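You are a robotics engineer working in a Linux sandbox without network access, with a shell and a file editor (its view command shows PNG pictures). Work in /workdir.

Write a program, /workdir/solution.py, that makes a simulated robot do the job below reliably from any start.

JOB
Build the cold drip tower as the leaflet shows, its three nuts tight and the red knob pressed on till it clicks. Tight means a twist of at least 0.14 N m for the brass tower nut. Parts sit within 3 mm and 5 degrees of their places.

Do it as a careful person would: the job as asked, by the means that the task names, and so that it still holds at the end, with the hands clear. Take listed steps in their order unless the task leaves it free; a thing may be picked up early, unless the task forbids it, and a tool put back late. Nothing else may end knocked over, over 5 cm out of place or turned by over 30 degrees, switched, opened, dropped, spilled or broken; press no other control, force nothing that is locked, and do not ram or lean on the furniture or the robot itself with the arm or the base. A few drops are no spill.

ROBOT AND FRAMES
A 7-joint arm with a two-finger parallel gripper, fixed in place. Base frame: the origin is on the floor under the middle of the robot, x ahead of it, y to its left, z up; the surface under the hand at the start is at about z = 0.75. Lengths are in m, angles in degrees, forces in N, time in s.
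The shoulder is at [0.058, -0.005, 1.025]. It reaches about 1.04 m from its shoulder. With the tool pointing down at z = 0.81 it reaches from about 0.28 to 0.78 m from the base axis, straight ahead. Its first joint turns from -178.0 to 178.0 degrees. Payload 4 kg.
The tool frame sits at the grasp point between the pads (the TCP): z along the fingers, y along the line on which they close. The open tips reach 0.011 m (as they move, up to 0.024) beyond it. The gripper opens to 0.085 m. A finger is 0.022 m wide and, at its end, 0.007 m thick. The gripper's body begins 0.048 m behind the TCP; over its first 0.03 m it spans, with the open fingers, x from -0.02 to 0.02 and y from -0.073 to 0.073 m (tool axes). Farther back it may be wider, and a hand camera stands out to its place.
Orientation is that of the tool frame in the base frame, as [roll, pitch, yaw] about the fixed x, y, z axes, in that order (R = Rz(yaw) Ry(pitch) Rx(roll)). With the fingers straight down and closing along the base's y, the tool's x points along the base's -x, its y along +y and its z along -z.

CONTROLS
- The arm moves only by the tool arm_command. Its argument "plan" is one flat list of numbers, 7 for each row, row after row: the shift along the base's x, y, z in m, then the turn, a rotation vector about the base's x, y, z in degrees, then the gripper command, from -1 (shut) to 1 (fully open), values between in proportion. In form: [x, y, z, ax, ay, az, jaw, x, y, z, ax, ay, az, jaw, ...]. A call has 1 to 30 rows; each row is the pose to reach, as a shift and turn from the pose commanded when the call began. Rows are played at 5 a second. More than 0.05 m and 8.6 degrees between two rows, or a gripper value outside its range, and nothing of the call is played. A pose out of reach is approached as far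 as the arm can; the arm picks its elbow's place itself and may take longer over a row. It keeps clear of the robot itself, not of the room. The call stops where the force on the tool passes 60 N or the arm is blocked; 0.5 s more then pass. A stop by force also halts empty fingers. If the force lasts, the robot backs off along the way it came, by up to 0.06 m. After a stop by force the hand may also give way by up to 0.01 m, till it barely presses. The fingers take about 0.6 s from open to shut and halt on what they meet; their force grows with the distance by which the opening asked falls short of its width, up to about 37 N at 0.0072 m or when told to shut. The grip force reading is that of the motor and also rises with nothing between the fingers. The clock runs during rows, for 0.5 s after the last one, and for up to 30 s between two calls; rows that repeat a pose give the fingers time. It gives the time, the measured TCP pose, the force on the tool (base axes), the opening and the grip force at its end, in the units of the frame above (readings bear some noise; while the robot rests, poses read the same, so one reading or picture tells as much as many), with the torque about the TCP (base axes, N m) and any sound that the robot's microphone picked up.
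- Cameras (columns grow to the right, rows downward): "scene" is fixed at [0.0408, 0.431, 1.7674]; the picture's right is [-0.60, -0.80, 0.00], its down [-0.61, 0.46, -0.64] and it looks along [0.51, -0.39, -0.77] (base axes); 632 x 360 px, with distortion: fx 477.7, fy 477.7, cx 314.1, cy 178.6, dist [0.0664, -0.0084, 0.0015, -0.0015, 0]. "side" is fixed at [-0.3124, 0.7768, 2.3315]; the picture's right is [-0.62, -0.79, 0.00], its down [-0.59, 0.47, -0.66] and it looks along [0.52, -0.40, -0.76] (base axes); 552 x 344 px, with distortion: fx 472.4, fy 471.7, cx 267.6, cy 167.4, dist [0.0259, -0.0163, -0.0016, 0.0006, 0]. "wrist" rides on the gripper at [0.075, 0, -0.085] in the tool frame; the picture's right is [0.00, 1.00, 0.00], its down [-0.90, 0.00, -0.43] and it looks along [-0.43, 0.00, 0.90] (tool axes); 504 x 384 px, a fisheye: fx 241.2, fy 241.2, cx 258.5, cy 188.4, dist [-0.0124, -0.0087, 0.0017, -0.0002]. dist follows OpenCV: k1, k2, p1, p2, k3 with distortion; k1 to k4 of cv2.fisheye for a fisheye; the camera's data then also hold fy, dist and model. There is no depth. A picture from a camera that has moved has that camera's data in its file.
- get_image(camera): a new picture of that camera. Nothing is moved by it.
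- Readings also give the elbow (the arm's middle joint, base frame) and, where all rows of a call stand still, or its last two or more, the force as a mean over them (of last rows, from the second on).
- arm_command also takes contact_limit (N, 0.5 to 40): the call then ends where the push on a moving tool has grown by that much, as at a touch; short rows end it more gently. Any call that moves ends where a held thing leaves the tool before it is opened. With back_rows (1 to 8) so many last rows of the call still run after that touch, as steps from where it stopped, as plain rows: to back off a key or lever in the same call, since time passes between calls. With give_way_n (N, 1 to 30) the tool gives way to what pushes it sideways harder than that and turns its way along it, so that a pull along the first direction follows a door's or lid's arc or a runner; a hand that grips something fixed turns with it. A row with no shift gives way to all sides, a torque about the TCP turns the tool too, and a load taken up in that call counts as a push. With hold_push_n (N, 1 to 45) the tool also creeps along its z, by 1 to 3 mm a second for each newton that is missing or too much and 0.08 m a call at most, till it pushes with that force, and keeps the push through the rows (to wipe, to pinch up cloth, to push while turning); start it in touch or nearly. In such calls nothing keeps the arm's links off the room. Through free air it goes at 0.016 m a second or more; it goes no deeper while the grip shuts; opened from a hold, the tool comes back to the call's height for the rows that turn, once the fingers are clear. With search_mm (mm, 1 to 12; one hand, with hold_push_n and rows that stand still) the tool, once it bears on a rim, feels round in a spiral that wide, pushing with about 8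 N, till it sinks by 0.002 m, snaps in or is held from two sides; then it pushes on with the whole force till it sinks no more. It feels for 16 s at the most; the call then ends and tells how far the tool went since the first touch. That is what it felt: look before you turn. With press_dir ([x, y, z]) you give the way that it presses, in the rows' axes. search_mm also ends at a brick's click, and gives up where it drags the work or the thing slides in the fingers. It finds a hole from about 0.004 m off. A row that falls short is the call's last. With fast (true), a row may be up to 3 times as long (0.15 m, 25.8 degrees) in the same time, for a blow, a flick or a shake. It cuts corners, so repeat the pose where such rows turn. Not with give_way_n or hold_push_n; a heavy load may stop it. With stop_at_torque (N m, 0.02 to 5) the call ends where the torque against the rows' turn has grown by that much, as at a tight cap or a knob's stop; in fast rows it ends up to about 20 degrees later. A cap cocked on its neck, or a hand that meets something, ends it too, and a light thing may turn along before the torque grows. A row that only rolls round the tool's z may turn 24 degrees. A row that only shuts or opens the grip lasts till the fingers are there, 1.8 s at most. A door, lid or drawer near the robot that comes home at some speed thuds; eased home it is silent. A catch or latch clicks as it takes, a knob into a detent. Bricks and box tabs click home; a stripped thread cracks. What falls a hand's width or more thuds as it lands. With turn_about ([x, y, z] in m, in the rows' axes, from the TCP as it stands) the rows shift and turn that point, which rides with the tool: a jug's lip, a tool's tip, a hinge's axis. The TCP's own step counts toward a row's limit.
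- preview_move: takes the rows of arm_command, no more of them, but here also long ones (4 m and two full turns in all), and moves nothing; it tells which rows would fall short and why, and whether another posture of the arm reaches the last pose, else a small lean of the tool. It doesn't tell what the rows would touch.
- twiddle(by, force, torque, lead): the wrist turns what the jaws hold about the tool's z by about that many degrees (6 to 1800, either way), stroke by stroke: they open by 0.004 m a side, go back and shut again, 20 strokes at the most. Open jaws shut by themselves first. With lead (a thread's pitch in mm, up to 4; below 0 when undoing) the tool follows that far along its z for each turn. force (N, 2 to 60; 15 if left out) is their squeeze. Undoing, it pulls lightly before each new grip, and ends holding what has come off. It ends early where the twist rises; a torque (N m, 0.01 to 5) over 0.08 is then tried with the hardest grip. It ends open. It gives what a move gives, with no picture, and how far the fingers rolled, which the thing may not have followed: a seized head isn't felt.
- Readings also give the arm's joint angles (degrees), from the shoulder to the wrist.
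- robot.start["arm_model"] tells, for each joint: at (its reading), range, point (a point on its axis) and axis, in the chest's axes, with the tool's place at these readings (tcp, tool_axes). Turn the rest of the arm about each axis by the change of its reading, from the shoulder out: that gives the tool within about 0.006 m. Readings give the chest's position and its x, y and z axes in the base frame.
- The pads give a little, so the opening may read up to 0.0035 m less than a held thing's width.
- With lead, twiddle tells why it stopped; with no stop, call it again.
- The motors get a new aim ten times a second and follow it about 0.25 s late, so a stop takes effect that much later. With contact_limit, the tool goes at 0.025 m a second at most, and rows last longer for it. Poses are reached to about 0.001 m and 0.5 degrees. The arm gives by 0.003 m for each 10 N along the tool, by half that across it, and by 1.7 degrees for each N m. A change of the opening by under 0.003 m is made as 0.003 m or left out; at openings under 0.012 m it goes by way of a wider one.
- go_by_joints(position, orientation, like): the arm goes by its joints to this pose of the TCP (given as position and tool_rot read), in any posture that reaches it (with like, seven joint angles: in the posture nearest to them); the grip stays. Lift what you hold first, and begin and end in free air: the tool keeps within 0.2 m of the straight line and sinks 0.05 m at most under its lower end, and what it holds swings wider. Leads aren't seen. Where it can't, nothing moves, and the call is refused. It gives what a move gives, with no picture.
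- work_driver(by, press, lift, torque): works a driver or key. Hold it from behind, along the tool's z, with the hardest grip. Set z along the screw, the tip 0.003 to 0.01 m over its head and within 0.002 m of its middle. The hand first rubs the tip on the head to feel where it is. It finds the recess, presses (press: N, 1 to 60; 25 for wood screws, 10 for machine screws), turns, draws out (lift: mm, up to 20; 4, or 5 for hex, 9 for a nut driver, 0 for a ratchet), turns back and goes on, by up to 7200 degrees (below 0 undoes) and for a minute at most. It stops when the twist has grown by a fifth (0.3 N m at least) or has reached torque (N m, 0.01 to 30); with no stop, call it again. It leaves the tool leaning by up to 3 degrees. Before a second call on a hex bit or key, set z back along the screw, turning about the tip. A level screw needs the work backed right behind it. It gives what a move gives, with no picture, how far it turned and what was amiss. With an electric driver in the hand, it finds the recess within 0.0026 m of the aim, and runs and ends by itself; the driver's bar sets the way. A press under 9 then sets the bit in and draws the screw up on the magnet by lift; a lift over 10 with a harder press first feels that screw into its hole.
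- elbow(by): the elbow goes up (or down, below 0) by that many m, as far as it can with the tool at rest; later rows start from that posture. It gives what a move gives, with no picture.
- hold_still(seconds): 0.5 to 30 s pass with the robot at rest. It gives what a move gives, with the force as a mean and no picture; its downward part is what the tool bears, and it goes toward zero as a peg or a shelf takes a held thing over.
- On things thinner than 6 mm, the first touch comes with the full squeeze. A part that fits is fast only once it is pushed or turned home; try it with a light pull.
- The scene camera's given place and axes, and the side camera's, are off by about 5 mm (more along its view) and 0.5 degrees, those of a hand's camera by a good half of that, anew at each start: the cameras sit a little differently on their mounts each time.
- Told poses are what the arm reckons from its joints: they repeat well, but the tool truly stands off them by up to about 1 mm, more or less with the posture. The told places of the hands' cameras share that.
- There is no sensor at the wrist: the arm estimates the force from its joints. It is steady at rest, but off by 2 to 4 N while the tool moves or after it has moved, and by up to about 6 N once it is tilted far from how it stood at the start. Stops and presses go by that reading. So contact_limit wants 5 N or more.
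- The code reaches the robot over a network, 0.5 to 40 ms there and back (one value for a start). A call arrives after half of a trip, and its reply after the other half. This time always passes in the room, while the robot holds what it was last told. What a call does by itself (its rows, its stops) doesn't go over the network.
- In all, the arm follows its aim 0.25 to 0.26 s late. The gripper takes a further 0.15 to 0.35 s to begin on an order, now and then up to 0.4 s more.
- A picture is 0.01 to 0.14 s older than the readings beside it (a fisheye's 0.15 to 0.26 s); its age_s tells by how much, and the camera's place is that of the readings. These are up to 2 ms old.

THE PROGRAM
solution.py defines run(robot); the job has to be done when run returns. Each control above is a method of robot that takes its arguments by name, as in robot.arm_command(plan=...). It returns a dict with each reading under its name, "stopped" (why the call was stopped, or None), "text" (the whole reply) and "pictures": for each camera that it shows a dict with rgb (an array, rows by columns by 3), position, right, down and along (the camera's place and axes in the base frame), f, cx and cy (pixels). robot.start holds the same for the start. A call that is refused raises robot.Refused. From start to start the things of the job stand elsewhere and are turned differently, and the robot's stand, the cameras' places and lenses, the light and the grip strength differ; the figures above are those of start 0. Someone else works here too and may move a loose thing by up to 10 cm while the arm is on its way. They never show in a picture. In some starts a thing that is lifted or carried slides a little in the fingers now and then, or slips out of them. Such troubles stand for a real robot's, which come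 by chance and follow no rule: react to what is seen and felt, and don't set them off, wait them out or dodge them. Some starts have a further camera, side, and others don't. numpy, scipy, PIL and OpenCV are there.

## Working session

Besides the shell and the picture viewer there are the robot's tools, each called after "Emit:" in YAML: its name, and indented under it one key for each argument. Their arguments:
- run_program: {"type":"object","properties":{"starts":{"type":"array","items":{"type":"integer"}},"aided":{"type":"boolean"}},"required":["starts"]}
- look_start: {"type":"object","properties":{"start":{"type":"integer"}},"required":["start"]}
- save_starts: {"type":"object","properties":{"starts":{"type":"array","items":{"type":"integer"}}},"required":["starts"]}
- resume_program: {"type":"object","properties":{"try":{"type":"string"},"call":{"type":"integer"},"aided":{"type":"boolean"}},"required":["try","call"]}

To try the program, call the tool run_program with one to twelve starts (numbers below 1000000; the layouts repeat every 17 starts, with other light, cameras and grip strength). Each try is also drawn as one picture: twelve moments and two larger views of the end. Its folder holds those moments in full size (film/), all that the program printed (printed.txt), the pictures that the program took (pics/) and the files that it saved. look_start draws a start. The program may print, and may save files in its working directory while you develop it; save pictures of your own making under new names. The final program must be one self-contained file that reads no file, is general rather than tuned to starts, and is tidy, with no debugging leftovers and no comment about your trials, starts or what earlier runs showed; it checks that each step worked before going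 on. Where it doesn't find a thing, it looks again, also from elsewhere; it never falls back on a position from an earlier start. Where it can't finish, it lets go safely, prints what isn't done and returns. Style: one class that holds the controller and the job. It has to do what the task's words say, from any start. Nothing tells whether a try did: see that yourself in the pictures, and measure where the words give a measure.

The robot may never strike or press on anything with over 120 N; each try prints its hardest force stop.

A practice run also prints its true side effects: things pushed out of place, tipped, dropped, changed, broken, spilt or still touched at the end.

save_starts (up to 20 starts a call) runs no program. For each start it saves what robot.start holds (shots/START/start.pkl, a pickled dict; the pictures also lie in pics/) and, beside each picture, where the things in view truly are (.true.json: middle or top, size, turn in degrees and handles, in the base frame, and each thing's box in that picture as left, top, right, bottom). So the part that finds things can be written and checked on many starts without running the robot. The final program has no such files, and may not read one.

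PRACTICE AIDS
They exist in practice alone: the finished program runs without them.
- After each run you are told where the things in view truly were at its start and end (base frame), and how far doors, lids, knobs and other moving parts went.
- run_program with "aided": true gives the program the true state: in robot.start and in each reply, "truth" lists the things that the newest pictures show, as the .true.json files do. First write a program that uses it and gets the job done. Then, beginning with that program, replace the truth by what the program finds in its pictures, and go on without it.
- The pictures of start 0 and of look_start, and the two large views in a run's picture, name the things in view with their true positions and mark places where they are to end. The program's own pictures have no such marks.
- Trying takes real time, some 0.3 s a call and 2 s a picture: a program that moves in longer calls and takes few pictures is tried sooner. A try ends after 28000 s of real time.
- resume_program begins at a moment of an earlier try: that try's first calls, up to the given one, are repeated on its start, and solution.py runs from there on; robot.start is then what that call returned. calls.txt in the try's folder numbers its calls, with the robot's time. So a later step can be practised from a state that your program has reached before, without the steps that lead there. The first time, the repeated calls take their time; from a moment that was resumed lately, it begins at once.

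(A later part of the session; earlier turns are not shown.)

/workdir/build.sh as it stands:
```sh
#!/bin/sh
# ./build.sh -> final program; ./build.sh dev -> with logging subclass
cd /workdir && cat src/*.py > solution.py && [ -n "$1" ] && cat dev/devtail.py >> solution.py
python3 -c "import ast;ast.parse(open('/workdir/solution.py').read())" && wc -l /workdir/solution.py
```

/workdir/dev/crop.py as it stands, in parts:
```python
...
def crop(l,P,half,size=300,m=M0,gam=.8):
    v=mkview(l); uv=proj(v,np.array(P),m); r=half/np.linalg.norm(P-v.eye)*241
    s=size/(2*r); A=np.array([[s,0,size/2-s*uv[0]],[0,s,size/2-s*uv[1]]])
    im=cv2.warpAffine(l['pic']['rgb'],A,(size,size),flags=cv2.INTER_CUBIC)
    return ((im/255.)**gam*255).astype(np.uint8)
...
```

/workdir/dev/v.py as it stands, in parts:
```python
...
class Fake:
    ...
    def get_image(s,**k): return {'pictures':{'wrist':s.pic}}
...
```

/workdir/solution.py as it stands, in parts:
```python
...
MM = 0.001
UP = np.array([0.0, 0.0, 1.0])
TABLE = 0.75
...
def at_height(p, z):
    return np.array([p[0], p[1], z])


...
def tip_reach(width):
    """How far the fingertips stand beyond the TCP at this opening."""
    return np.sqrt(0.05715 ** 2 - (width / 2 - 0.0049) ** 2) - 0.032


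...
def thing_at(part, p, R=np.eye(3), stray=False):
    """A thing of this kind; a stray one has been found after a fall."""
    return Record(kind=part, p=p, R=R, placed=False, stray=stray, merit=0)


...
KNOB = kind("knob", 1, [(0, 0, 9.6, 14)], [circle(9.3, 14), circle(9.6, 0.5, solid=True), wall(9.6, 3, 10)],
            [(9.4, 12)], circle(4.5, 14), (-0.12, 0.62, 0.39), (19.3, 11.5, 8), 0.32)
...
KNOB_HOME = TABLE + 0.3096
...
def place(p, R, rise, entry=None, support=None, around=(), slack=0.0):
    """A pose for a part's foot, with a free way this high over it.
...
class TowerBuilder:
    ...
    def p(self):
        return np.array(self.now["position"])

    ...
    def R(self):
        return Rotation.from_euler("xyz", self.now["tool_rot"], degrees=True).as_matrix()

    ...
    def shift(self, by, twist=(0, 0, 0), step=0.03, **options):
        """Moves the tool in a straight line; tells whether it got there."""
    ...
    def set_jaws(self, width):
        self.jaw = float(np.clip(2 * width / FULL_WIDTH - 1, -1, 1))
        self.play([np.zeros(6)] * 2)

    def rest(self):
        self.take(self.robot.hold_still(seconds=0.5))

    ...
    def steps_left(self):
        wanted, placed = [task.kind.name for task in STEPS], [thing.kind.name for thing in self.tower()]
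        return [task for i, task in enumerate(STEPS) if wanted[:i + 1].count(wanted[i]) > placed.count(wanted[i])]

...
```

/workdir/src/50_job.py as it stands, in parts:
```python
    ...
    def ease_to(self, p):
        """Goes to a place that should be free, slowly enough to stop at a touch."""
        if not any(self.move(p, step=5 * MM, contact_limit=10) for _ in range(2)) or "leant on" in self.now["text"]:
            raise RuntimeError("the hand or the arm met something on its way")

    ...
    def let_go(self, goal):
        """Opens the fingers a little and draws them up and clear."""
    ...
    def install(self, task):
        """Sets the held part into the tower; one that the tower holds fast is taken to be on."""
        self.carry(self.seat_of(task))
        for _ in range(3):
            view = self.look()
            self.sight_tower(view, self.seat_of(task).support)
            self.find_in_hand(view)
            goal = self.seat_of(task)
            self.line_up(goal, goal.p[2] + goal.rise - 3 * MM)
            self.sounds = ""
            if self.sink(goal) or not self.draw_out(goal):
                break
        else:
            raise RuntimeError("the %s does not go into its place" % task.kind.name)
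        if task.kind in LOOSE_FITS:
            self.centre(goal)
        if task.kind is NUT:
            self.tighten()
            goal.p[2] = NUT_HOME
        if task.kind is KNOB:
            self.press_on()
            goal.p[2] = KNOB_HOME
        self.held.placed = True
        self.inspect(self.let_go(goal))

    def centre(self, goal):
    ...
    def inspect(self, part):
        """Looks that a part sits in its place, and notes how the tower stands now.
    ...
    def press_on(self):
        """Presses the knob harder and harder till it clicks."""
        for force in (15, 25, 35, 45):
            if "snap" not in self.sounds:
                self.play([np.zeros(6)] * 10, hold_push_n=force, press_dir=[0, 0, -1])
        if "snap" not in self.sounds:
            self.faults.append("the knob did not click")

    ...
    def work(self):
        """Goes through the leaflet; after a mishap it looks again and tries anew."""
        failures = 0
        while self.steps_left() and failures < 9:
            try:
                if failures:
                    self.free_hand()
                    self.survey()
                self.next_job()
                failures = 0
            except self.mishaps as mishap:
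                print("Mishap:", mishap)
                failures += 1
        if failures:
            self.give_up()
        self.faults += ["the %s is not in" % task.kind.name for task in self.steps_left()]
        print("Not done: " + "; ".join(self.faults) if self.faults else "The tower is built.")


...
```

View /workdir/runs/054_start130/film.png

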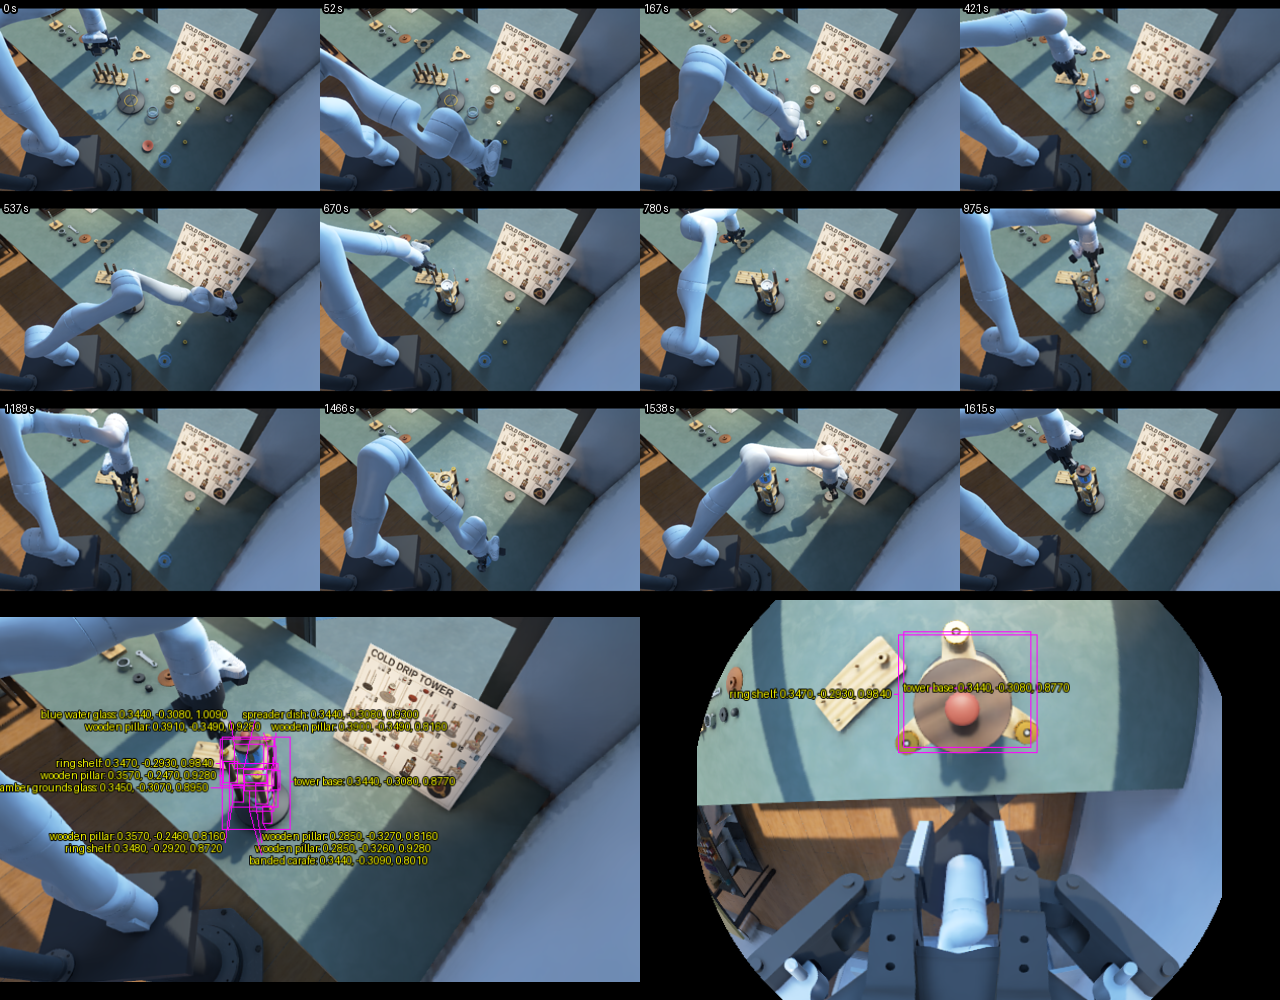

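```bash
cd /workdir && python3 - <<'E'
from PIL import Image
ims=[Image.open(f'runs/054_start130/pics/{n}_wrist.png').crop((140,120,380,360)).resize((480,480),Image.LANCZOS) for n in (793,800,804,808,813,825)]
M=Image.new('RGB',(1440,960))
for i,m in enumerate(ims): M.paste(m,((i%3)*480,(i//3)*480))
M.save('tmp/k130.png')
E
grep -n "def sink" -A75 solution.py; grep -n "KNOB" solution.py; ls exp
```

```text
1546:    def sink(self, goal):
1547-        """Lowers the held part to its place by touch; tells whether it got there."""
1548-        part, seat, depth = self.held, goal.p[2], goal.entry - goal.p[2]
1549-        seated = seat + np.clip(depth / 4, MM, 3 * MM) if depth else np.inf
1550-        self.descend(goal, goal.entry + 5 * MM)
1551-        while part.p[2] > seat + MM:
1552-            before = part.p[2]
1553-            self.descend(goal, seat - 4 * MM)
1554-            if part.p[2] > max(before - 1.5 * MM, seat + MM):
1555-                on_rod = part.kind in (PILLAR, SHELF) and part.p[2] > seated
1556-                if not (on_rod and self.hop(goal) or self.coax(goal, np.inf if on_rod else seated)):
1557-                    break
1558-        near_enough = seat + np.clip(depth / 3, 2 * MM, 5 * MM)
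1559-        if part.p[2] > near_enough:
1560-            self.find_in_hand(self.look())
1561-        return not depth or part.p[2] < near_enough and span(part.p - goal.p) < 7 * MM
1562-
1563-    def check_hold(self):
1564-        if self.width < self.held.kind.width - 5 * MM:
1565-            raise RuntimeError("the %s has left the fingers" % self.held.kind.name)
1566-
1567-    def let_go(self, goal):
1568-        """Opens the fingers a little and draws them up and clear."""
1569-        part, self.held = self.held, None
1570-        part.p, part.R = goal.p, squared(part.R, goal.R)
1571-        self.set_jaws(part.kind.width + PLACE_SPARE + MM)
1572-        clear = max(goal.p[2] + goal.rise, part.p[2] + part.kind.height + 0.02)
1573-        if not self.shift(UP * (clear + tip_reach(self.width) + 0.005 - self.p[2]), step=0.015):
1574-            raise RuntimeError("the hand could not leave the %s" % part.kind.name)
1575-        return part
1576-
1577-    def put_down(self, spot):
1578-        self.carry(spot)
1579-        self.find_in_hand(self.look())
1580-        self.line_up(spot, spot.p[2] + spot.rise - 4 * MM)
1581-        if not self.sink(spot):
1582-            raise RuntimeError("the %s could not be put down" % self.held.kind.name)
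1583-        thing = self.let_go(spot)
1584-        if self.align([thing], [self.look()]) < LEAST_MERIT:
1585-            self.upset = thing
1586-            raise RuntimeError("the %s does not stand where it was put" % thing.kind.name)
1587-
1588-    def restage(self, thing, keep_clear=()):
1589-        """Moves a part to a free spot within easy reach; tells whether the hand could get at it."""
1590-        for spot in self.spots_for(thing, keep_clear):
1591-            choice = self.choose_move(thing, spot)
1592-            if choice:
1593-                self.pick(*choice)
1594-                self.put_down(spot)
1595-                return True
1596-        return False
1597-
1598-    # ------------------------------------------------------------------ the job
1599-
1600-    def rod_distances(self):
1601-        return span(self.base.p + ROD_CIRCLE * level(THIRDS) @ self.base.R.T - self.shoulder)
1602-
1603-    def draw_base_in(self):
1604-        """Drags the base a stretch nearer, unless the hand can already stand upright over each of its rods."""
1605-        if self.rod_distances().max() < FARTHEST_ROD:
1606-            self.rods = ROD_CIRCLE * level(THIRDS[np.argsort(-self.rod_distances())])
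1607-            return
1608-        haul = next((haul for haul in self.hauls() if self.station_for_haul(haul).gap > 4 * MM), None)
1609-        if not haul or self.drags >= 8:
1610-            raise RuntimeError("the base stands too far off")
1611-        if not all(self.restage(thing, haul.lane) for thing in haul.in_way):
1612-            raise RuntimeError("the way for the base cannot be cleared")
1613-        self.drags += 1
1614-        self.drag(haul, self.station_for_haul(haul))
1615-
1616-    def drag(self, haul, station):
1617-        """Drags the base by a rod, and looks where it ended."""
1618-        self.set_jaws(ROD.width + ROD_SPARE)
1619-        self.approach(station)
1620-        self.move(station.p + UP * station.rise, station.R)
1621-        if self.agreement([self.base], [self.look()])[0] < LEAST_MERIT / 2:
335:KNOB = kind("knob", 1, [(0, 0, 9.6, 14)], [circle(9.3, 14), circle(9.6, 0.5, solid=True), wall(9.6, 3, 10)],
345:LOOKALIKES = [[SHELF], [CARAFE, FUNNEL, DISH, LID, AMBER, BLUE], [FILTER, NUT, KNOB]]
360:may_topple(KNOB, (90, 180), (10, 7, 4), drum(9.7, 0, 14)[:2] + drum(9, 0, 15)[2:] + [faced(circle(3.8, 0), -1)] * 3)
386:    step(KNOB, NEEDLE, 314.4, 324, (0, 8, 15))]
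399:KNOB_HOME = TABLE + 0.3096
1240:            if part is KNOB:
1270:        if fallen.kind is task.kind and task.kind not in (NUT, KNOB) and span(fallen.p - goal.p) < 0.04:
1700:        if task.kind is KNOB:
1702:            goal.p[2] = KNOB_HOME
common.py
e1.py
e2.py
e3.py
e4.py
e5.py
```

View /workdir/tmp/k130.png

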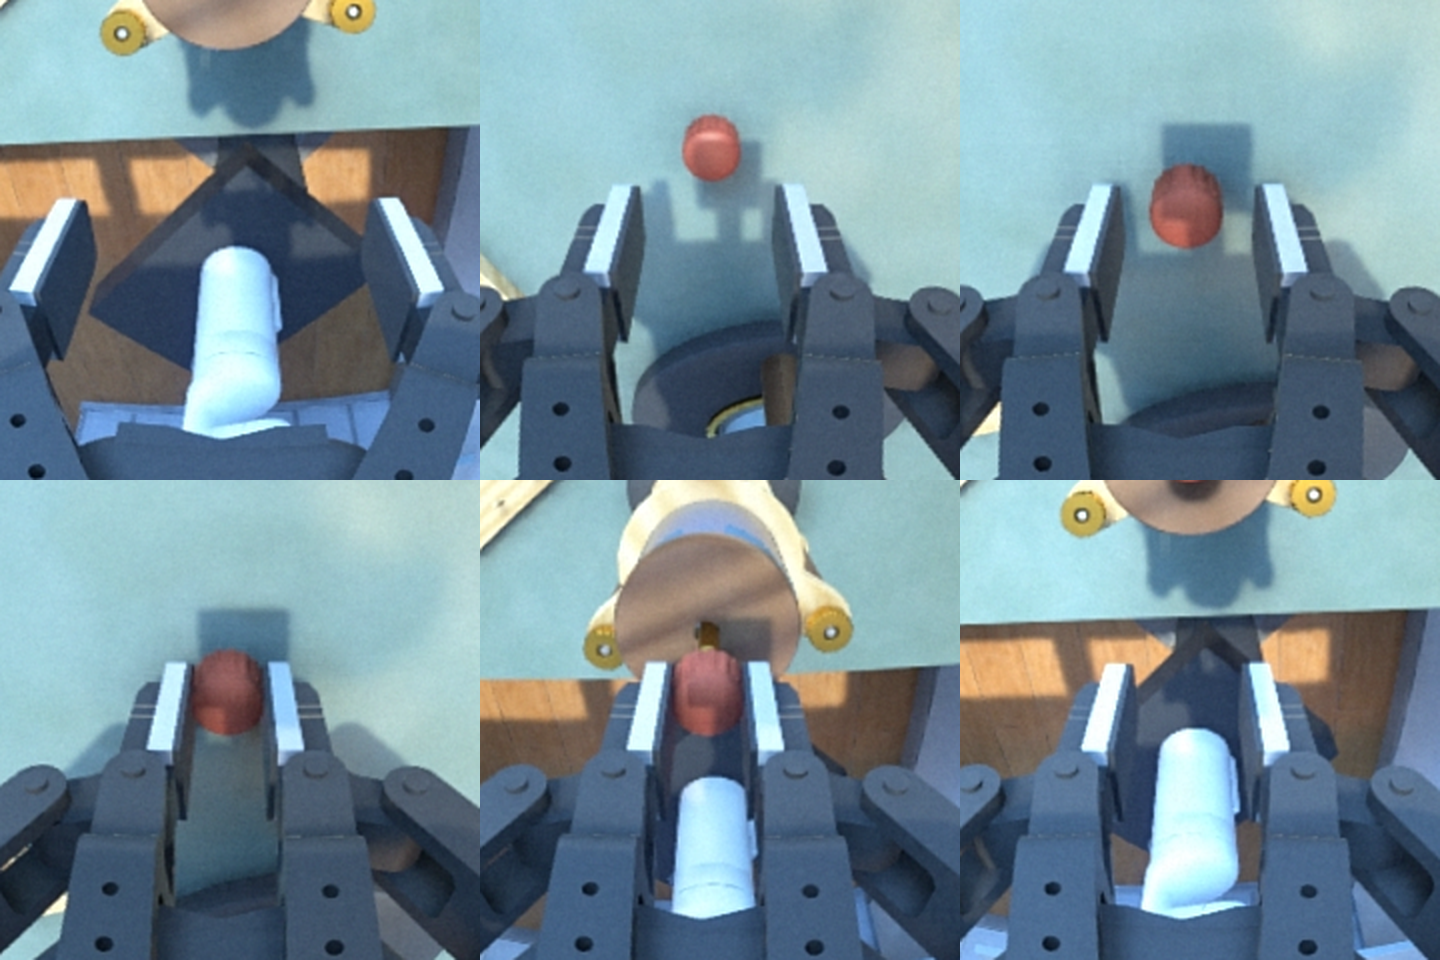

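```bash
cd /workdir && sed -n 84,112p solution.py; sed -n 475,610p solution.py; grep -n "def inspect" -A40 solution.py
```

```text
def tip_reach(width):
    """How far the fingertips stand beyond the TCP at this opening."""
    return np.sqrt(0.05715 ** 2 - (width / 2 - 0.0049) ** 2) - 0.032


def hand_shape(width):
    """The hand at this opening as spheres in the tool frame."""
    half, tip = width / 2 / MM, tip_reach(width) / MM
    knee = (half + 26, tip - 48)
    root = (np.interp(half, [0, 9.5, 31], [57, 60, 64]), np.interp(half, [0, 9.5, 31, 42.5], [-66, -72, -85, -92]))
    finger = np.vstack([
        balls((-11, half, tip - 38), (11, half + 7, tip), 3.5),
        link((half + 9, tip - 23), (half + 9, tip - 38), 11, 4.5),
        link((half + 8, tip - 46), knee, 13.5, 6.5),
        link(knee, root, 13.5, 6.5),
        link(root, (34, -92), 13.5, 7),
        link((half + 8, tip - 52), (13, -84), 19.5, 6)])
    body = np.vstack([
        balls((-20, -22, -49), (20, 22, -80), 8),
        balls((-30, -42, -80), (30, 42, -106), 13),
        balls((-55, -16, -86), (-30, 16, -122), 7),
        balls((33, -45, -150), (72, 45, -172), 11),
        [(82, y, -101, 16) for y in (-4, 4)],
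        [(x, y, z, 8) for x, z in np.linspace((37, -123), (72, -108), 5) for y in (-6, 6)],
        [(0, 0, z, 38.5) for z in range(-122, -240, -16)],
        [(0, 0, z, 48) for z in range(-250, -340, -22)]])
    return np.vstack([finger, finger * [1, -1, 1, 1], body]) * MM


class TowerBuilder:
    """The controller of arm and camera, and the job."""

    def __init__(self, robot):
        self.robot = robot
        self.now = robot.start
        self.jaw = 1.0
        self.things, self.decoys, self.overviews, self.before = [], [], [], []
        self.base = self.rack = self.rods = self.held = self.upset = self.grip = self.traced = self.line = None
        self.surveys, self.drags, self.sounds = 0, 0, ""
        self.mishaps, self.faults = (RuntimeError, ValueError, robot.Refused), []
        self.bare = self.top = self.first = None
        self.room = np.float32(ARM_ROOM - span(MAP))
        self.mount = np.zeros(6)
        model, chest = self.now["arm_model"], np.array(self.now["chest axes"]).T
        self.zero = np.radians(model["at"])
        self.limits = np.radians(model["range"])
        self.pivots = np.array(model["point"]) @ chest.T + self.now["chest position"]
        self.axes = unit(np.array(model["axis"]) @ chest.T)
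        self.tool_at_zero = chest @ model["tcp"] + self.now["chest position"], chest @ np.array(model["tool_axes"]).T
        self.shoulder = at_height(self.pivots[0], self.pivots[1][2])

    # ------------------------------------------------------------------ readings and plain moves

    @property
    def p(self):
        return np.array(self.now["position"])

    @property
    def R(self):
        return Rotation.from_euler("xyz", self.now["tool_rot"], degrees=True).as_matrix()

    @property
    def q(self):
        return np.radians(self.now["joint angles"])

    @property
    def width(self):
        return float(np.clip(self.now["opening"], 0, FULL_WIDTH))

    @property
    def force(self):
        return np.array(self.now["ft_force"])

    def take(self, reply):
        """Notes the readings of a reply; what is held moves with the tool."""
        self.now = reply
        self.sounds += str(reply.get("heard", ""))
        if self.held:
            self.held.R = self.R @ self.grip.R.T
            self.held.p = self.p - self.held.R @ self.grip.p

    def play(self, rows, **options):
        """Runs rows of shift and turn with the present grip; tells whether they all ran."""
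        plan = [float(v) for row in rows for v in (*row, self.jaw)]
        self.take(self.robot.arm_command(plan=plan, **options))
        why = self.now["stopped"] or ""
        if "passed its limit" in why or "left the tool" in why:
            raise RuntimeError(why)
        return not why and "out of reach" not in self.now["text"]

    def shift(self, by, twist=(0, 0, 0), step=0.03, **options):
        """Moves the tool in a straight line; tells whether it got there."""
        whole = np.concatenate([by, twist])
        count = int(max(1, np.ceil(np.linalg.norm(by) / step), np.ceil(np.linalg.norm(twist) / 6)))
        for done in range(0, count, 30):
            if not self.play([whole * (i + 1) / count for i in range(min(30, count - done))], **options):
                return False
        return True

    def move(self, p, R=None, **options):
        return self.shift(p - self.p, np.zeros(3) if R is None else turn_between(self.R, R), **options)

    def set_jaws(self, width):
        self.jaw = float(np.clip(2 * width / FULL_WIDTH - 1, -1, 1))
        self.play([np.zeros(6)] * 2)

    def rest(self):
        self.take(self.robot.hold_still(seconds=0.5))

    # ------------------------------------------------------------------ kinematics and clearance

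    def forward(self, q):
        """TCP, tool axes, joint points and joint axes for a stack of postures."""
        R, t = np.tile(np.eye(3), (len(q), 1, 1)), np.zeros((len(q), 3))
        points, axes = [], []
        for pivot, axis, angle in zip(self.pivots, self.axes, (q - self.zero).T):
            points.append(R @ pivot + t)
            axes.append(R @ axis)
            cross = np.cross(np.eye(3), axis)
            sin, cos = np.sin(angle)[:, None, None], np.cos(angle)[:, None, None]
            R = R @ (np.eye(3) + sin * cross + (1 - cos) * (cross @ cross))
            t = points[-1] - R @ pivot
        return R @ self.tool_at_zero[0] + t, R @ self.tool_at_zero[1], np.stack(points, 1), np.stack(axes, 1)

    def elbow_up(self, p, R):
        """Rough postures for a stack of poses, with the arm in one upright plane."""
        upper, fore = np.linalg.norm(self.pivots[[3, 5]] - self.pivots[[1, 3]], axis=1)
        wrist = p - HAND_LENGTH * R[:, :, 2] - self.shoulder
        far = np.clip(np.linalg.norm(wrist, axis=1), 0.2, upper + fore - 0.002)
        q = np.zeros((len(p), 7))
        q[:, 0] = np.arctan2(wrist[:, 1], wrist[:, 0])
        q[:, 1] = np.arctan2(span(wrist), wrist[:, 2])
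        q[:, 1] -= np.arccos((upper ** 2 + far ** 2 - fore ** 2) / (2 * upper * far))
        q[:, 3] = np.arccos((far ** 2 - upper ** 2 - fore ** 2) / (2 * upper * fore))
        rest = Rotation.from_euler("ZY", np.c_[q[:, 0], q[:, 1] + q[:, 3]]).inv().as_matrix() @ (R * [-1, -1, 1])
        q[:, 4] = -np.arctan(rest[:, 1, 2] / (rest[:, 0, 2] + 1e-9))
        q[:, 5] = np.arctan2(rest[:, 0, 2] * np.cos(q[:, 4]) - rest[:, 1, 2] * np.sin(q[:, 4]), rest[:, 2, 2])
        rest = Rotation.from_euler("ZY", np.c_[-q[:, 4], q[:, 5]]).inv().as_matrix() @ rest
        q[:, 6] = -np.arctan2(rest[:, 1, 0], rest[:, 0, 0])
        flipped = wrap(q * [1, 1, 1, 1, 1, -1, 1] + [0, 0, 0, 0, np.pi, 0, np.pi], 2 * np.pi)
        nearer = np.linalg.norm(flipped - self.q, axis=1) < np.linalg.norm(q - self.q, axis=1)
        fits = np.all(np.abs(flipped[:, [4, 6]]) < np.radians([135, 155]), 1)
        return np.where((fits & (nearer | (np.abs(q[:, 6]) > np.radians(165))))[:, None], flipped, q)

    @staticmethod
    def jacobian(tcp, points, axes):
        return np.concatenate([np.cross(axes, tcp[:, None] - points), 0.3 * axes], 2)

    def agility(self, q):
        """How far a stack of postures is from those in which the tool cannot go every way."""
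        tcp, _, points, axes = self.forward(q)
        return np.linalg.svd(self.jacobian(tcp, points, axes), compute_uv=False)[:, -1]

    def inverse(self, p, R, q=None):
        """Postures for a stack of poses, followed up from q if given, and which of them are usable."""
        q = self.elbow_up(p, R) if q is None else q
        for _ in range(8):
            tcp, axes_now, points, axes = self.forward(q)
            error = np.hstack([p - tcp, 0.3 * np.radians(turn_between(axes_now, R))])
            J = self.jacobian(tcp, points, axes)
            step = (J @ np.linalg.solve(np.swapaxes(J, 1, 2) @ J + 1e-4 * np.eye(6), error[..., None]))[..., 0]
            q = q + step * np.minimum(1, 0.3 / (np.abs(step).max(1, keepdims=True) + 1e-9))
        spare = np.degrees(np.minimum(q - self.limits[:, 0], self.limits[:, 1] - q))
        usable = (np.linalg.norm(error, axis=1) < 0.5 * MM) & np.all(spare > [5, 5, 5, 4, 6, 3, 6], 1)
        return q, usable & (q[:, 3] > np.radians(14)) & (span(points[:, 5] - self.shoulder) > 0.2)
1757:    def inspect(self, part):
1758-        """Looks that a part sits in its place, and notes how the tower stands now.
1759-
1760-        A glass has to match better than other parts, since its bare seat looks much like it."""
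1761-        overhead, aslant = (SURE_MERIT, CLOSE_MERIT) if part.kind.glass else (CLOSE_MERIT, LEAST_MERIT)
1762-        views = [self.look_down_on(self.base.p)]
1763-        tower_shows = self.align(self.tower(), views, 10 * MM) >= 1.6 * LEAST_MERIT
1764-        if not tower_shows or self.align([part], views, 2 * MM) < overhead:
1765-            views = self.views_of_tower()
1766-            self.find_tower(views)
1767-            if self.align([part], views, 2 * MM) < aslant:
1768-                self.forget(part)
1769-                self.upset = part
1770-                raise RuntimeError("the %s is not in its place" % part.kind.name)
1771-
1772-    def tighten(self):
1773-        """Runs the nut down its thread and pulls it tight; notes it if that fails."""
1774-        rolled = 0
1775-        for _ in range(6):
1776-            self.take(self.robot.twiddle(by=1800, force=20, torque=NUT_TORQUE, lead=NUT_PITCH))
1777-            rolled += self.now["fingers rolled"]
1778-            if self.now["stopped"]:
1779-                break
1780-        self.jaw = 2 * self.width / FULL_WIDTH - 1
1781-        if "torque asked for" not in (self.now["stopped"] or ""):
1782-            self.faults.append("a nut did not get tight")
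1783-        elif rolled < NUT_LEAST_TURN:
1784-            self.faults.append("a nut got tight before it was down")
1785-
1786-    def press_on(self):
1787-        """Presses the knob harder and harder till it clicks."""
1788-        for force in (15, 25, 35, 45):
1789-            if "snap" not in self.sounds:
1790-                self.play([np.zeros(6)] * 10, hold_push_n=force, press_dir=[0, 0, -1])
1791-        if "snap" not in self.sounds:
1792-            self.faults.append("the knob did not click")
1793-
1794-    def rise_clear(self):
1795-        """Lifts the hand and its load straight up over what stands right by it."""
1796-        spheres, columns = self.load_shape(), self.columns()
1797-        lowest = self.p[2] + (spheres[:, :3] @ self.R[2] - spheres[:, 3]).min()
```

```bash
cd /workdir && cat > exp/e6.py <<'E'
import numpy as np
def run(robot):
    def say(tag, r):
        print(tag, [r.get(k) for k in ("clock","position","tool_rot","ft_force","opening","grasp_force","stopped","heard")])
    def play(tag, rows, jaw, **o):
        r = robot.arm_command(plan=[float(v) for row in rows for v in (*row, 0, 0, 0, jaw)], **o); say(tag, r); return r
    say("start", robot.start)
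    robot.get_image(camera="wrist")
    for f in (15, 25, 35, 45):
        r = play("press %d" % f, [(0,0,0)]*10, -1, hold_push_n=f, press_dir=[0,0,-1])
        print("   ", r["text"][-260:].replace("\n", " | "))
        robot.get_image(camera="wrist")
    for k in range(2):
        r = play("press long", [(0,0,0)]*20, -1, hold_push_n=45, press_dir=[0,0,-1])
        robot.get_image(camera="wrist")
        if r.get("heard"): break
E
cp exp/e6.py solution.py
```

```text
(no output)
```

Emit:
resume_program:
  try: "054_start130"
  call: 779

```text
start 130: the program ran to its end; ended at 1618 s after 13 calls; force stops 0; side effects: drip lid is still touched; drip knob is still touched; picture: runs/055_start130/film.png
truly, at the start (base frame, m): tower base middle [0.344, -0.308, 0.877], turned -131.0 degrees; wooden pillar middle [0.504, -0.111, 0.81], turned -101.0 degrees; wooden pillar middle [0.555, -0.121, 0.81], turned -101.0 degrees; wooden pillar middle [0.495, -0.16, 0.81], turned -101.0 degrees; ring shelf middle [0.779, -0.122, 0.756], turned 89.0 degrees; wooden pillar middle [0.546, -0.17, 0.81], turned -101.0 degrees; wooden pillar middle [0.485, -0.209, 0.81], turned -101.0 degrees; wooden pillar middle [0.536, -0.219, 0.81], turned -101.0 degrees; ring shelf middle [0.685, -0.375, 0.756], turned 161.0 degrees; banded carafe middle [0.249, -0.43, 0.785], turned 29.0 degrees; carafe funnel middle [0.079, -0.395, 0.758], turned -70.0 degrees; amber grounds glass middle [0.31, -0.527, 0.781], turned -135.0 degrees; steel filter middle [0.203, -0.848, 0.777], turned -178.0 degrees; spreader dish middle [0.409, -0.571, 0.757], turned -98.0 degrees; blue water glass middle [-0.003, -0.476, 0.789], turned -164.0 degrees; valve needle middle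 [0.502, -0.261, 0.812], turned -101.0 degrees
truly, at the end (base frame, m): tower base middle [0.344, -0.308, 0.877], turned -132.0 degrees; wooden pillar middle [0.39, -0.349, 0.816], turned -173.0 degrees; wooden pillar middle [0.285, -0.327, 0.816], turned -76.0 degrees; wooden pillar middle [0.357, -0.246, 0.816], turned -134.0 degrees; ring shelf middle [0.347, -0.293, 0.984], turned -12.0 degrees; wooden pillar middle [0.285, -0.326, 0.928], turned -133.0 degrees; wooden pillar middle [0.391, -0.349, 0.928], turned -115.0 degrees; wooden pillar middle [0.357, -0.247, 0.928], turned -95.0 degrees; ring shelf middle [0.348, -0.292, 0.872], turned -12.0 degrees; banded carafe middle [0.344, -0.309, 0.801], turned -8.0 degrees; carafe funnel middle [0.344, -0.308, 0.837], turned -87.0 degrees; amber grounds glass middle [0.345, -0.307, 0.895], turned -108.0 degrees; steel filter middle [0.344, -0.307, 0.895], turned -133.0 degrees; spreader dish middle [0.344, -0.308, 0.93], turned -59.0 degrees; blue water glass middle [0.345, -0.309, 1.009], turned -111.0 degrees; valve needle middle [0.345, -0.31, 1.024], turned -118.0 degrees
start [1599.2, [0.3448, -0.3083, 1.0935], [180.0, -0.3, -47.0], [0.1, -0.9, 0.6], 0.0191, 33.2, "stopped in row 9: the force on the tool changed by as much as was asked; the commanded pose now lies on the row's line, as far along as the tool got", None]
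press 15 [1601.7, [0.3448, -0.3085, 1.0932], [-179.9, -0.8, -46.9], [-0.8, 0.8, 14.1], 0.0191, 34.0, None, None]
    angles: [-32.0, 14.2, 20.8, 81.9, -5.2, 84.0, 5.8] | elbow: [0.147, -0.0611, 1.432] | joints allow a turn about the tool's z of: [230.0, -180.0] | chest position: [-0.0001, 0.0002, 1.0248] | chest axes: [[1.0, 0.0, 0.0002], [0.0, 1.0, -0.0002], [-0.0002, 0.0002, 1.0]]
press 25 [1604.2, [0.3447, -0.3091, 1.0914], [-179.9, -1.5, -46.9], [-0.5, 0.8, 25.2], 0.0191, 34.2, None, None]
    ngles: [-32.0, 13.9, 20.8, 82.8, -5.2, 82.8, 5.8] | elbow: [0.1439, -0.0599, 1.433] | joints allow a turn about the tool's z of: [230.0, -180.0] | chest position: [-0.0002, 0.0003, 1.0248] | chest axes: [[1.0, 0.0, 0.0003], [0.0, 1.0, -0.0003], [-0.0003, 0.0003, 1.0]]
press 35 [1606.8, [0.3447, -0.3093, 1.0825], [-180.0, -1.6, -46.9], [-1.1, 1.0, 34.3], 0.0188, 34.0, None, 'snap']
    9, 14.0, 20.7, 84.4, -5.1, 80.9, 5.8] | elbow: [0.1451, -0.0601, 1.433] | joints allow a turn about the tool's z of: [230.0, -180.0] | chest position: [-0.0003, 0.0004, 1.0248] | chest axes: [[1.0, 0.0, 0.0004], [0.0, 1.0, -0.0004], [-0.0004, 0.0004, 1.0]] | heard: snap
press 45 [1609.3, [0.3447, -0.3093, 1.0824], [180.0, -1.8, -46.9], [-2.0, 2.5, 45.0], 0.0188, 33.7, None, None]
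    angles: [-31.9, 13.9, 20.7, 84.5, -5.1, 80.8, 5.7] | elbow: [0.145, -0.059, 1.4328] | joints allow a turn about the tool's z of: [230.0, -180.0] | chest position: [-0.0004, 0.0005, 1.0248] | chest axes: [[1.0, 0.0, 0.0006], [0.0, 1.0, -0.0006], [-0.0006, 0.0006, 1.0]]
press long [1613.8, [0.3447, -0.3093, 1.0824], [180.0, -1.8, -46.9], [-2.0, 2.5, 44.9], 0.0188, 33.5, None, None]
press long [1618.3, [0.3448, -0.3093, 1.0824], [180.0, -1.7, -46.9], [-1.7, 2.2, 45.0], 0.0188, 34.4, None, None]
```

```bash
cd /workdir && ./build.sh && for d in runs/052_* runs/054_*; do echo -n "$d: "; tail -22 $d/calls.txt | awk '{printf "%s%.1f ", ($3=="arm_command"?"":substr($3,1,1)), $2-p; p=$2}' | cut -d' ' -f2-; echo; done | grep .; grep -n "def seat_of" -A22 solution.py; grep -n "def descend" -A22 solution.py;  grep -n "def ease_to" -A14 solution.py; sed -n 388,410p solution.py
```

```text
1856 /workdir/solution.py
runs/052_start118: s0.1 s2.7 s2.1 s2.4 s1.1 s0.0 s0.1 s14.9 s3.1 s3.0 s3.9 s1.0 s0.0 s0.1 s3.2 s2.3 s1.0 s0.0 s0.1 s1.4 s0.7 
runs/052_start119: s0.8 s1.3 s1.0 s0.0 s1.1 s5.7 s3.4 s3.3 s0.8 s1.0 s0.0 s0.8 s1.1 s2.5 s2.5 s1.6 s1.1 s0.9 s1.1 s0.0 s0.0 
runs/052_start120: s0.0 s0.9 s3.5 s0.8 s1.0 s0.0 s0.8 s1.2 s1.8 s1.4 s1.3 s8.4 s0.7 s2.6 s2.5 s1.7 s1.1 s1.0 s1.0 s0.0 s0.1 
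runs/052_start121: s0.9 s1.4 s1.0 s0.0 s1.1 s3.3 s3.2 s0.7 s1.0 s0.0 s0.9 s0.9 s2.5 s2.5 s2.6 s1.7 s1.1 s1.2 s1.0 s0.0 s0.1 
runs/052_start122: s0.0 s0.7 s1.6 s1.0 s0.0 s0.9 s3.8 s0.8 s1.0 s0.0 s0.8 s1.0 s2.5 s2.5 s2.5 s1.7 s1.1 s1.0 s1.0 s0.0 s0.0 
runs/052_start123: s0.8 s1.3 s1.0 s0.0 s1.1 s2.9 s2.5 s0.8 s1.0 s0.0 s0.8 s1.1 s2.5 s2.5 s2.6 s1.7 s1.1 s1.2 s1.1 s0.0 s0.0 
runs/052_start124: s0.1 s1.0 s3.5 s0.7 s1.0 s0.1 s0.8 s1.1 s1.8 s1.4 s1.3 s9.1 s0.7 s2.5 s2.6 s1.7 s1.2 s1.1 s1.0 s0.0 s0.1 
runs/052_start125: s0.8 s1.3 s1.0 s0.0 s0.9 s3.2 s2.8 s0.7 s1.0 s0.0 s0.9 s1.0 s3.0 s2.5 s2.5 s1.5 s1.2 s0.9 s1.0 s0.0 s0.0 
runs/052_start126: s0.0 s0.8 s1.3 s1.0 s0.0 s0.9 s2.8 s2.8 s0.7 s1.0 s0.0 s0.8 s1.1 s2.5 s2.5 s1.8 s0.9 s0.9 s1.0 s0.0 s0.1 
runs/052_start127: s0.0 s0.8 s1.4 s1.0 s0.0 s1.8 s4.7 s1.5 s1.0 s0.1 s0.8 s1.2 s2.3 s2.5 s2.6 s1.9 s1.2 s1.2 s1.1 s0.0 s0.1 
runs/054_start128: s0.8 s1.3 s1.0 s0.0 s1.0 s2.6 s2.5 s0.7 s1.0 s0.0 s0.8 s1.1 s2.5 s2.5 s2.5 s1.8 s1.1 s0.9 s1.0 s0.0 s0.1 
runs/054_start129: s0.8 s1.3 s1.0 s0.0 s1.0 s3.6 s0.7 s1.0 s0.0 s0.9 s0.9 s2.3 s2.5 s2.6 s2.5 s1.7 s1.1 s1.2 s1.0 s0.0 s0.1 
runs/054_start130: s1.4 s1.0 s0.0 s1.7 s4.2 s0.7 s1.1 s0.0 s0.8 s1.1 s2.4 s2.5 s2.5 s2.5 s2.5 s2.3 s1.1 s1.2 s1.0 s0.0 s0.0 
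runs/054_start131: s0.1 s0.7 s1.4 s1.0 s0.0 s1.0 s4.1 s0.8 s1.0 s0.0 s0.8 s1.2 s2.5 s2.5 s2.5 s1.8 s1.1 s1.1 s1.0 s0.0 s0.1 
1315:    def seat_of(self, task):
1316-        """Where the task's part is to end as the tower stands now, and how high over that it clears the tower."""
1317-        support = max((thing for thing in self.tower() if thing.kind is task.on), key=lambda thing: thing.p[2])
1318-        p = support.p if task.rod is None else self.base.p + self.base.R @ self.rods[task.rod]
1319-        return place(at_height(p, task.seat), self.base.R, self.tower_top() + 0.012 - task.seat, task.entry, support,
1320-                     [support] * (task.kind is FILTER))
1321-
1322-    @staticmethod
1323-    def spot_for(part, p, R, slack=0.0):
1324-        """A place for a part on the table or in the rack."""
1325-        if part.stands_at > TABLE and p[2] > TABLE + 5 * MM and R[2, 2] > 0.99:
1326-            return place(p, R, 0.055, p[2] + 0.028)
1327-        return place(p, R, part.height - part.grip_height + 0.04, slack=slack)
1328-
1329-    def stations(self, part, spot, grips, spare, columns, watched=False):
1330-        """For each grip, the best turn of the hand about a part at this spot, for a way straight down to it.
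1331-
1332-        For a part that is watched, nothing should stand between it and the camera."""
1333-        turns = spot.R @ turn(np.outer(part.turns, UP))
1334-        p = np.vstack([spot.p + UP * spot.slack + turns @ grip.p for grip in grips])
1335-        R = np.vstack([turns @ grip.R for grip in grips])
1336-        low, usable = self.inverse(p, R)
1337-        high, agility = low, self.agility(low)
1506:    def descend(self, goal, lowest):
1507-        """Lowers the held part, edging towards its line, till it touches or is this low; slowly where it may touch."""
1508-        part, rows = self.held, []
1509-        z, off = part.p[2], (self.line - part.p)[:2] * (part.p[2] > goal.entry - 0.018)
1510-        while z > lowest and len(rows) < 30:
1511-            likely = z < goal.p[2] + 0.012 or -0.018 < z - goal.entry < 0.008 or goal.rise < 0.05
1512-            z = max(z - (2 * MM if likely else 5 * MM), lowest)
1513-            rows.append([*off * min(0.5, MM / (span(off) + 1e-9)), z - part.p[2], 0, 0, 0])
1514-        if rows:
1515-            self.play(rows, contact_limit=7)
1516-            self.check_hold()
1517-
1518-    def bear_down(self, **options):
1519-        self.play([np.zeros(6)] * 4, hold_push_n=8, press_dir=[0, 0, -1], **options)
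1520-        self.check_hold()
1521-
1522-    def coax(self, goal, seated):
1523-        """Pushes on a part that bears short of its place, then feels for the hole; tells whether it sank."""
1524-        part, sunk = self.held, self.held.p[2] - 1.2 * MM
1525-        self.bear_down()
1526-        for _ in range(2):
1527-            if part.p[2] > max(sunk, seated):
1528-                self.bear_down(search_mm=4)
1482:    def ease_to(self, p):
1483-        """Goes to a place that should be free, slowly enough to stop at a touch."""
1484-        if not any(self.move(p, step=5 * MM, contact_limit=10) for _ in range(2)) or "leant on" in self.now["text"]:
1485-            raise RuntimeError("the hand or the arm met something on its way")
1486-
1487-    def line_up(self, goal, height, aside=np.zeros(3), yaw=0.0):
1488-        """Brings the held part into the attitude of the goal and over it, with its foot at this height."""
1489-        part = self.held
1490-        R = squared(part.R, goal.R)
1491-        if part.kind.three_armed:
1492-            R = turn(UP * (wrap(bearing(goal.R[:, 0]) - bearing(R[:, 0]), 120) + yaw)) @ R
1493-        self.line = goal.p + aside
1494-        if not self.move(at_height(self.line, height) + R @ self.grip.p, R @ self.grip.R):
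1495-            raise RuntimeError("the %s could not be lined up" % part.kind.name)
1496-
ON_TABLE = np.diag([3 * MM, 3 * MM, 0, 0, 0, 3])[[0, 1, 5]]
SHELF_PLAY = ([4 * MM, 0, 0, 0, 0, 0], 5), ([0, 4 * MM, 0, 0, 0, 0], 5), ([0, 0, 0, 0, 0, 14], 10)
ANY_WAY = np.diag([2 * MM, 2 * MM, 2 * MM, 2, 2, 2])
FALL_RANGE, LEAST_CHANGE, SWEEP_REACH = 0.5, 0.08, 45
LEANING_DOUBT, UPTURNED_ALLOWANCE = 0.1, 0.1
MOUNT_DOUBT = np.diag([3 * MM, 3 * MM, 7 * MM, 0.4, 0.4, 0.4])
OPPONENTS = np.array([[1 / 3, 1, 0.5], [1 / 3, -1, 0.5], [1 / 3, 0, -1]])
ARM_ROOM = 0.56
POLE_ON_STAND = np.array([-0.09, 0.13, 0.0])
FARTHEST_ROD, BASE_DISTANCE = 0.645, 0.56
NUT_HOME, NUT_TORQUE, NUT_PITCH, NUT_LEAST_TURN = TABLE + 0.24, 0.2, 1.0, 1400
KNOB_HOME = TABLE + 0.3096
LEAST_AGILITY = 0.035
ROUTE_HEIGHTS = [(0, 0), (0.95, 0), (0, 0.95), (0.95, 0.95), (1.12, 0), (0, 1.12), (1.12, 0.95), (0.95, 1.12),
                 (1.12, 1.12), (1.2, 1.2), (1.27, 1.27)]
LEAST_GAP, MOST_OFF_AXIS = 2 * MM, 2.5 * MM
HOP_WAYS = level(np.r_[0, 120, 240, 60, 180, 300, np.arange(12) * 150.0])
SIGHT_LINE = np.array([(75 * k, 0, -85 * k, 7) for k in np.linspace(0.25, 1, 10)]) * MM
PICK_SPARE, PLACE_SPARE, ROD_SPARE = 16 * MM, 8 * MM, 25 * MM
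CELL = 2 * MM
MAP = np.stack(np.meshgrid(np.arange(-0.4, 1.1, CELL), np.arange(-1.05, 1.05, CELL), [0.0]), -1)[:, :, 0]
PATCH = np.stack(np.meshgrid(*[np.arange(-45, 46) * CELL] * 2, [0.0]), -1)[:, :, 0]
```

```bash
cd /workdir && python3 - <<'E'
import re
f='src/50_job.py'; s=open(f).read()
a='''            self.press_on()
            goal.p[2] = KNOB_HOME
        self.held.placed = True
        self.inspect(self.let_go(goal))
'''
b='''            self.press_on((15, 25))
            goal.p[2] = KNOB_HOME
        self.held.placed = True
        part = self.let_go(goal)
        if task.kind is KNOB and not self.clicked:
            self.thumb(part)
        self.inspect(part)
'''
assert a in s; s=s.replace(a,b)
a=s[s.index('    def press_on(self):'):s.index('    def rise_clear')]
b='''    def press_on(self, forces):
        """Presses down harder and harder till the knob clicks."""
        for force in forces:
            if not self.clicked:
                self.play([np.zeros(6)] * 10, hold_push_n=force, press_dir=[0, 0, -1])

    def thumb(self, knob):
        """Presses on the knob's top with the shut fingertips; under such a push it would slide in the grip."""
        self.set_jaws(0)
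        above, lowest_edge = self.p, np.clip(-0.1 * self.R[2, 0], -0.01, 0.01)
        self.ease_to(knob.p + UP * (KNOB.height + 12 * MM) - self.R @ [lowest_edge, 0, tip_reach(0)])
        self.shift(-UP * 12 * MM, step=2 * MM, contact_limit=7)
        self.press_on((15, 25, 35, 45, 45))
        self.shift(UP * (above[2] - self.p[2]), step=0.015)

'''
s=s.replace(a,b)
a='''        print("Not done: "'''
b='''        if not (self.steps_left() or self.clicked):
            self.faults.append("the knob did not click")
        print("Not done: "'''
assert a in s; s=s.replace(a,b)
open(f,'w').write(s)
import glob
for f in glob.glob('src/*.py'):
    s=open(f).read()
    a='''    def take(self, reply):'''
    if a in s:
        open(f,'w').write(s.replace(a,'''    @property
    def clicked(self):
        return "snap" in self.sounds

'''+a))
E
./build.sh && cp solution.py tmp/plain.py && cat >> solution.py <<'E'


class Dev(TowerBuilder):
    def __init__(s, robot):
        s.robot, s.now, s.jaw, s.sounds = robot, robot.start, -1.0, ""
        s.held = thing_at(KNOB, at_height(s.p, TABLE + 0.3144))
        s.grip = Record(p=s.p - s.held.p, R=s.R)

    def take(s, r):
        super().take(r)
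        print([r.get(k) for k in ("clock", "position", "tool_rot", "ft_force", "opening", "heard")], (r["stopped"] or "")[:40])


def run(robot):
    s = Dev(robot)
    goal = place(np.array([0.345, -0.309, KNOB_HOME]), np.eye(3), 0.0216)
    s.press_on((15, 25))
    part = s.let_go(goal)
    robot.get_image(camera="wrist")
    print("clicked", s.clicked)
    s.thumb(part)
    robot.get_image(camera="wrist")
    print("clicked", s.clicked)
E
```

```text
1872 /workdir/solution.py
```

Emit:
resume_program:
  try: "054_start130"
  call: 779

```text
start 130: the program ran to its end; ended at 1616 s after 12 calls; force stops 0; side effects: drip knob is still touched; picture: runs/056_start130/film.png
truly, at the start (base frame, m): tower base middle [0.344, -0.308, 0.877], turned -131.0 degrees; wooden pillar middle [0.504, -0.111, 0.81], turned -101.0 degrees; wooden pillar middle [0.555, -0.121, 0.81], turned -101.0 degrees; wooden pillar middle [0.495, -0.16, 0.81], turned -101.0 degrees; ring shelf middle [0.779, -0.122, 0.756], turned 89.0 degrees; wooden pillar middle [0.546, -0.17, 0.81], turned -101.0 degrees; wooden pillar middle [0.485, -0.209, 0.81], turned -101.0 degrees; wooden pillar middle [0.536, -0.219, 0.81], turned -101.0 degrees; ring shelf middle [0.685, -0.375, 0.756], turned 161.0 degrees; banded carafe middle [0.249, -0.43, 0.785], turned 29.0 degrees; carafe funnel middle [0.079, -0.395, 0.758], turned -70.0 degrees; amber grounds glass middle [0.31, -0.527, 0.781], turned -135.0 degrees; steel filter middle [0.203, -0.848, 0.777], turned -178.0 degrees; spreader dish middle [0.409, -0.571, 0.757], turned -98.0 degrees; blue water glass middle [-0.003, -0.476, 0.789], turned -164.0 degrees; valve needle middle [0.502, -0.261, 0.812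], turned -101.0 degrees
truly, at the end (base frame, m): tower base middle [0.344, -0.307, 0.877], turned -132.0 degrees; wooden pillar middle [0.39, -0.349, 0.816], turned -173.0 degrees; wooden pillar middle [0.285, -0.327, 0.816], turned -76.0 degrees; wooden pillar middle [0.357, -0.246, 0.816], turned -134.0 degrees; ring shelf middle [0.347, -0.293, 0.984], turned -12.0 degrees; wooden pillar middle [0.285, -0.326, 0.928], turned -133.0 degrees; wooden pillar middle [0.391, -0.349, 0.928], turned -115.0 degrees; wooden pillar middle [0.357, -0.247, 0.928], turned -95.0 degrees; ring shelf middle [0.348, -0.292, 0.872], turned -12.0 degrees; banded carafe middle [0.344, -0.309, 0.801], turned -8.0 degrees; amber grounds glass middle [0.345, -0.307, 0.895], turned -108.0 degrees; spreader dish middle [0.344, -0.308, 0.93], turned -59.0 degrees; blue water glass middle [0.345, -0.308, 1.009], turned -111.0 degrees; wooden lid middle [0.345, -0.309, 1.05], turned -111.0 degrees; brass tower nut middle [0.285, -0.327, 0.997], turned -178.0 degrees; brass tower nut middle [0.39, -0.349, 0.997], turned -54.0 degrees
[1601.7, [0.3448, -0.3084, 1.0932], [-179.9, -0.8, -47.0], [-0.4, -0.2, 14.2], 0.0191, None] 
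[1604.2, [0.3447, -0.3092, 1.0912], [-179.9, -1.5, -46.9], [-0.5, 0.5, 24.8], 0.0191, None] 
[1606.0, [0.3448, -0.3092, 1.0905], [-179.9, -1.5, -46.9], [-0.2, 0.0, -0.8], 0.0281, None] 
[1607.1, [0.3434, -0.3075, 1.1096], [-179.8, -0.4, -46.9], [-0.2, 0.0, -3.3], 0.0281, None] 
clicked False
[1608.4, [0.344, -0.3076, 1.1094], [-179.8, -0.4, -46.9], [0.0, -0.1, -2.7], 0.0, None] 
[1609.1, [0.3448, -0.3098, 1.1103], [-179.8, -0.4, -47.0], [-0.8, 0.6, -1.7], 0.0, None] 
[1610.7, [0.3461, -0.3102, 1.1041], [-179.8, -0.4, -46.9], [-0.4, 0.7, 0.3], 0.0, None] stopped in row 5: the force on the tool 
[1613.2, [0.346, -0.31, 1.1038], [-179.8, -0.9, -47.0], [-0.1, 0.9, 14.2], 0.0, None] 
[1615.7, [0.3457, -0.3106, 1.1029], [-179.7, -1.2, -46.9], [-0.5, 1.6, 24.5], 0.0, 'snap'] 
[1616.4, [0.3458, -0.3098, 1.1027], [-179.8, -0.9, -46.9], [-0.4, 0.7, 14.0], 0.0, None] 
clicked True
```

```bash
cd /workdir && sed -n '/^class Dev/,$p' solution.py > tmp/knobtail.py && python3 - <<'E'
f='src/50_job.py'; s=open(f).read()
s=s.replace('''        above, lowest_edge = self.p, np.clip(-0.1 * self.R[2, 0], -0.01, 0.01)
''','''        lowest_edge = np.clip(-0.1 * self.R[2, 0], -0.01, 0.01)
''').replace('''        self.shift(UP * (above[2] - self.p[2]), step=0.015)
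''','''        self.shift(UP * 0.03, step=0.01)
''')
open(f,'w').write(s)
E
./build.sh && (echo; echo; cat tmp/knobtail.py; cat <<'E'
    print("again")
    s.sounds = ""
    s.thumb(part)
    s.set_jaws(0.06)
    s.shift(-0.03 * s.R[:, 0])
    s.rest()
    print(robot.get_image(camera="wrist").get("truth"))
E
) >> solution.py
```

```text
1872 /workdir/solution.py
```

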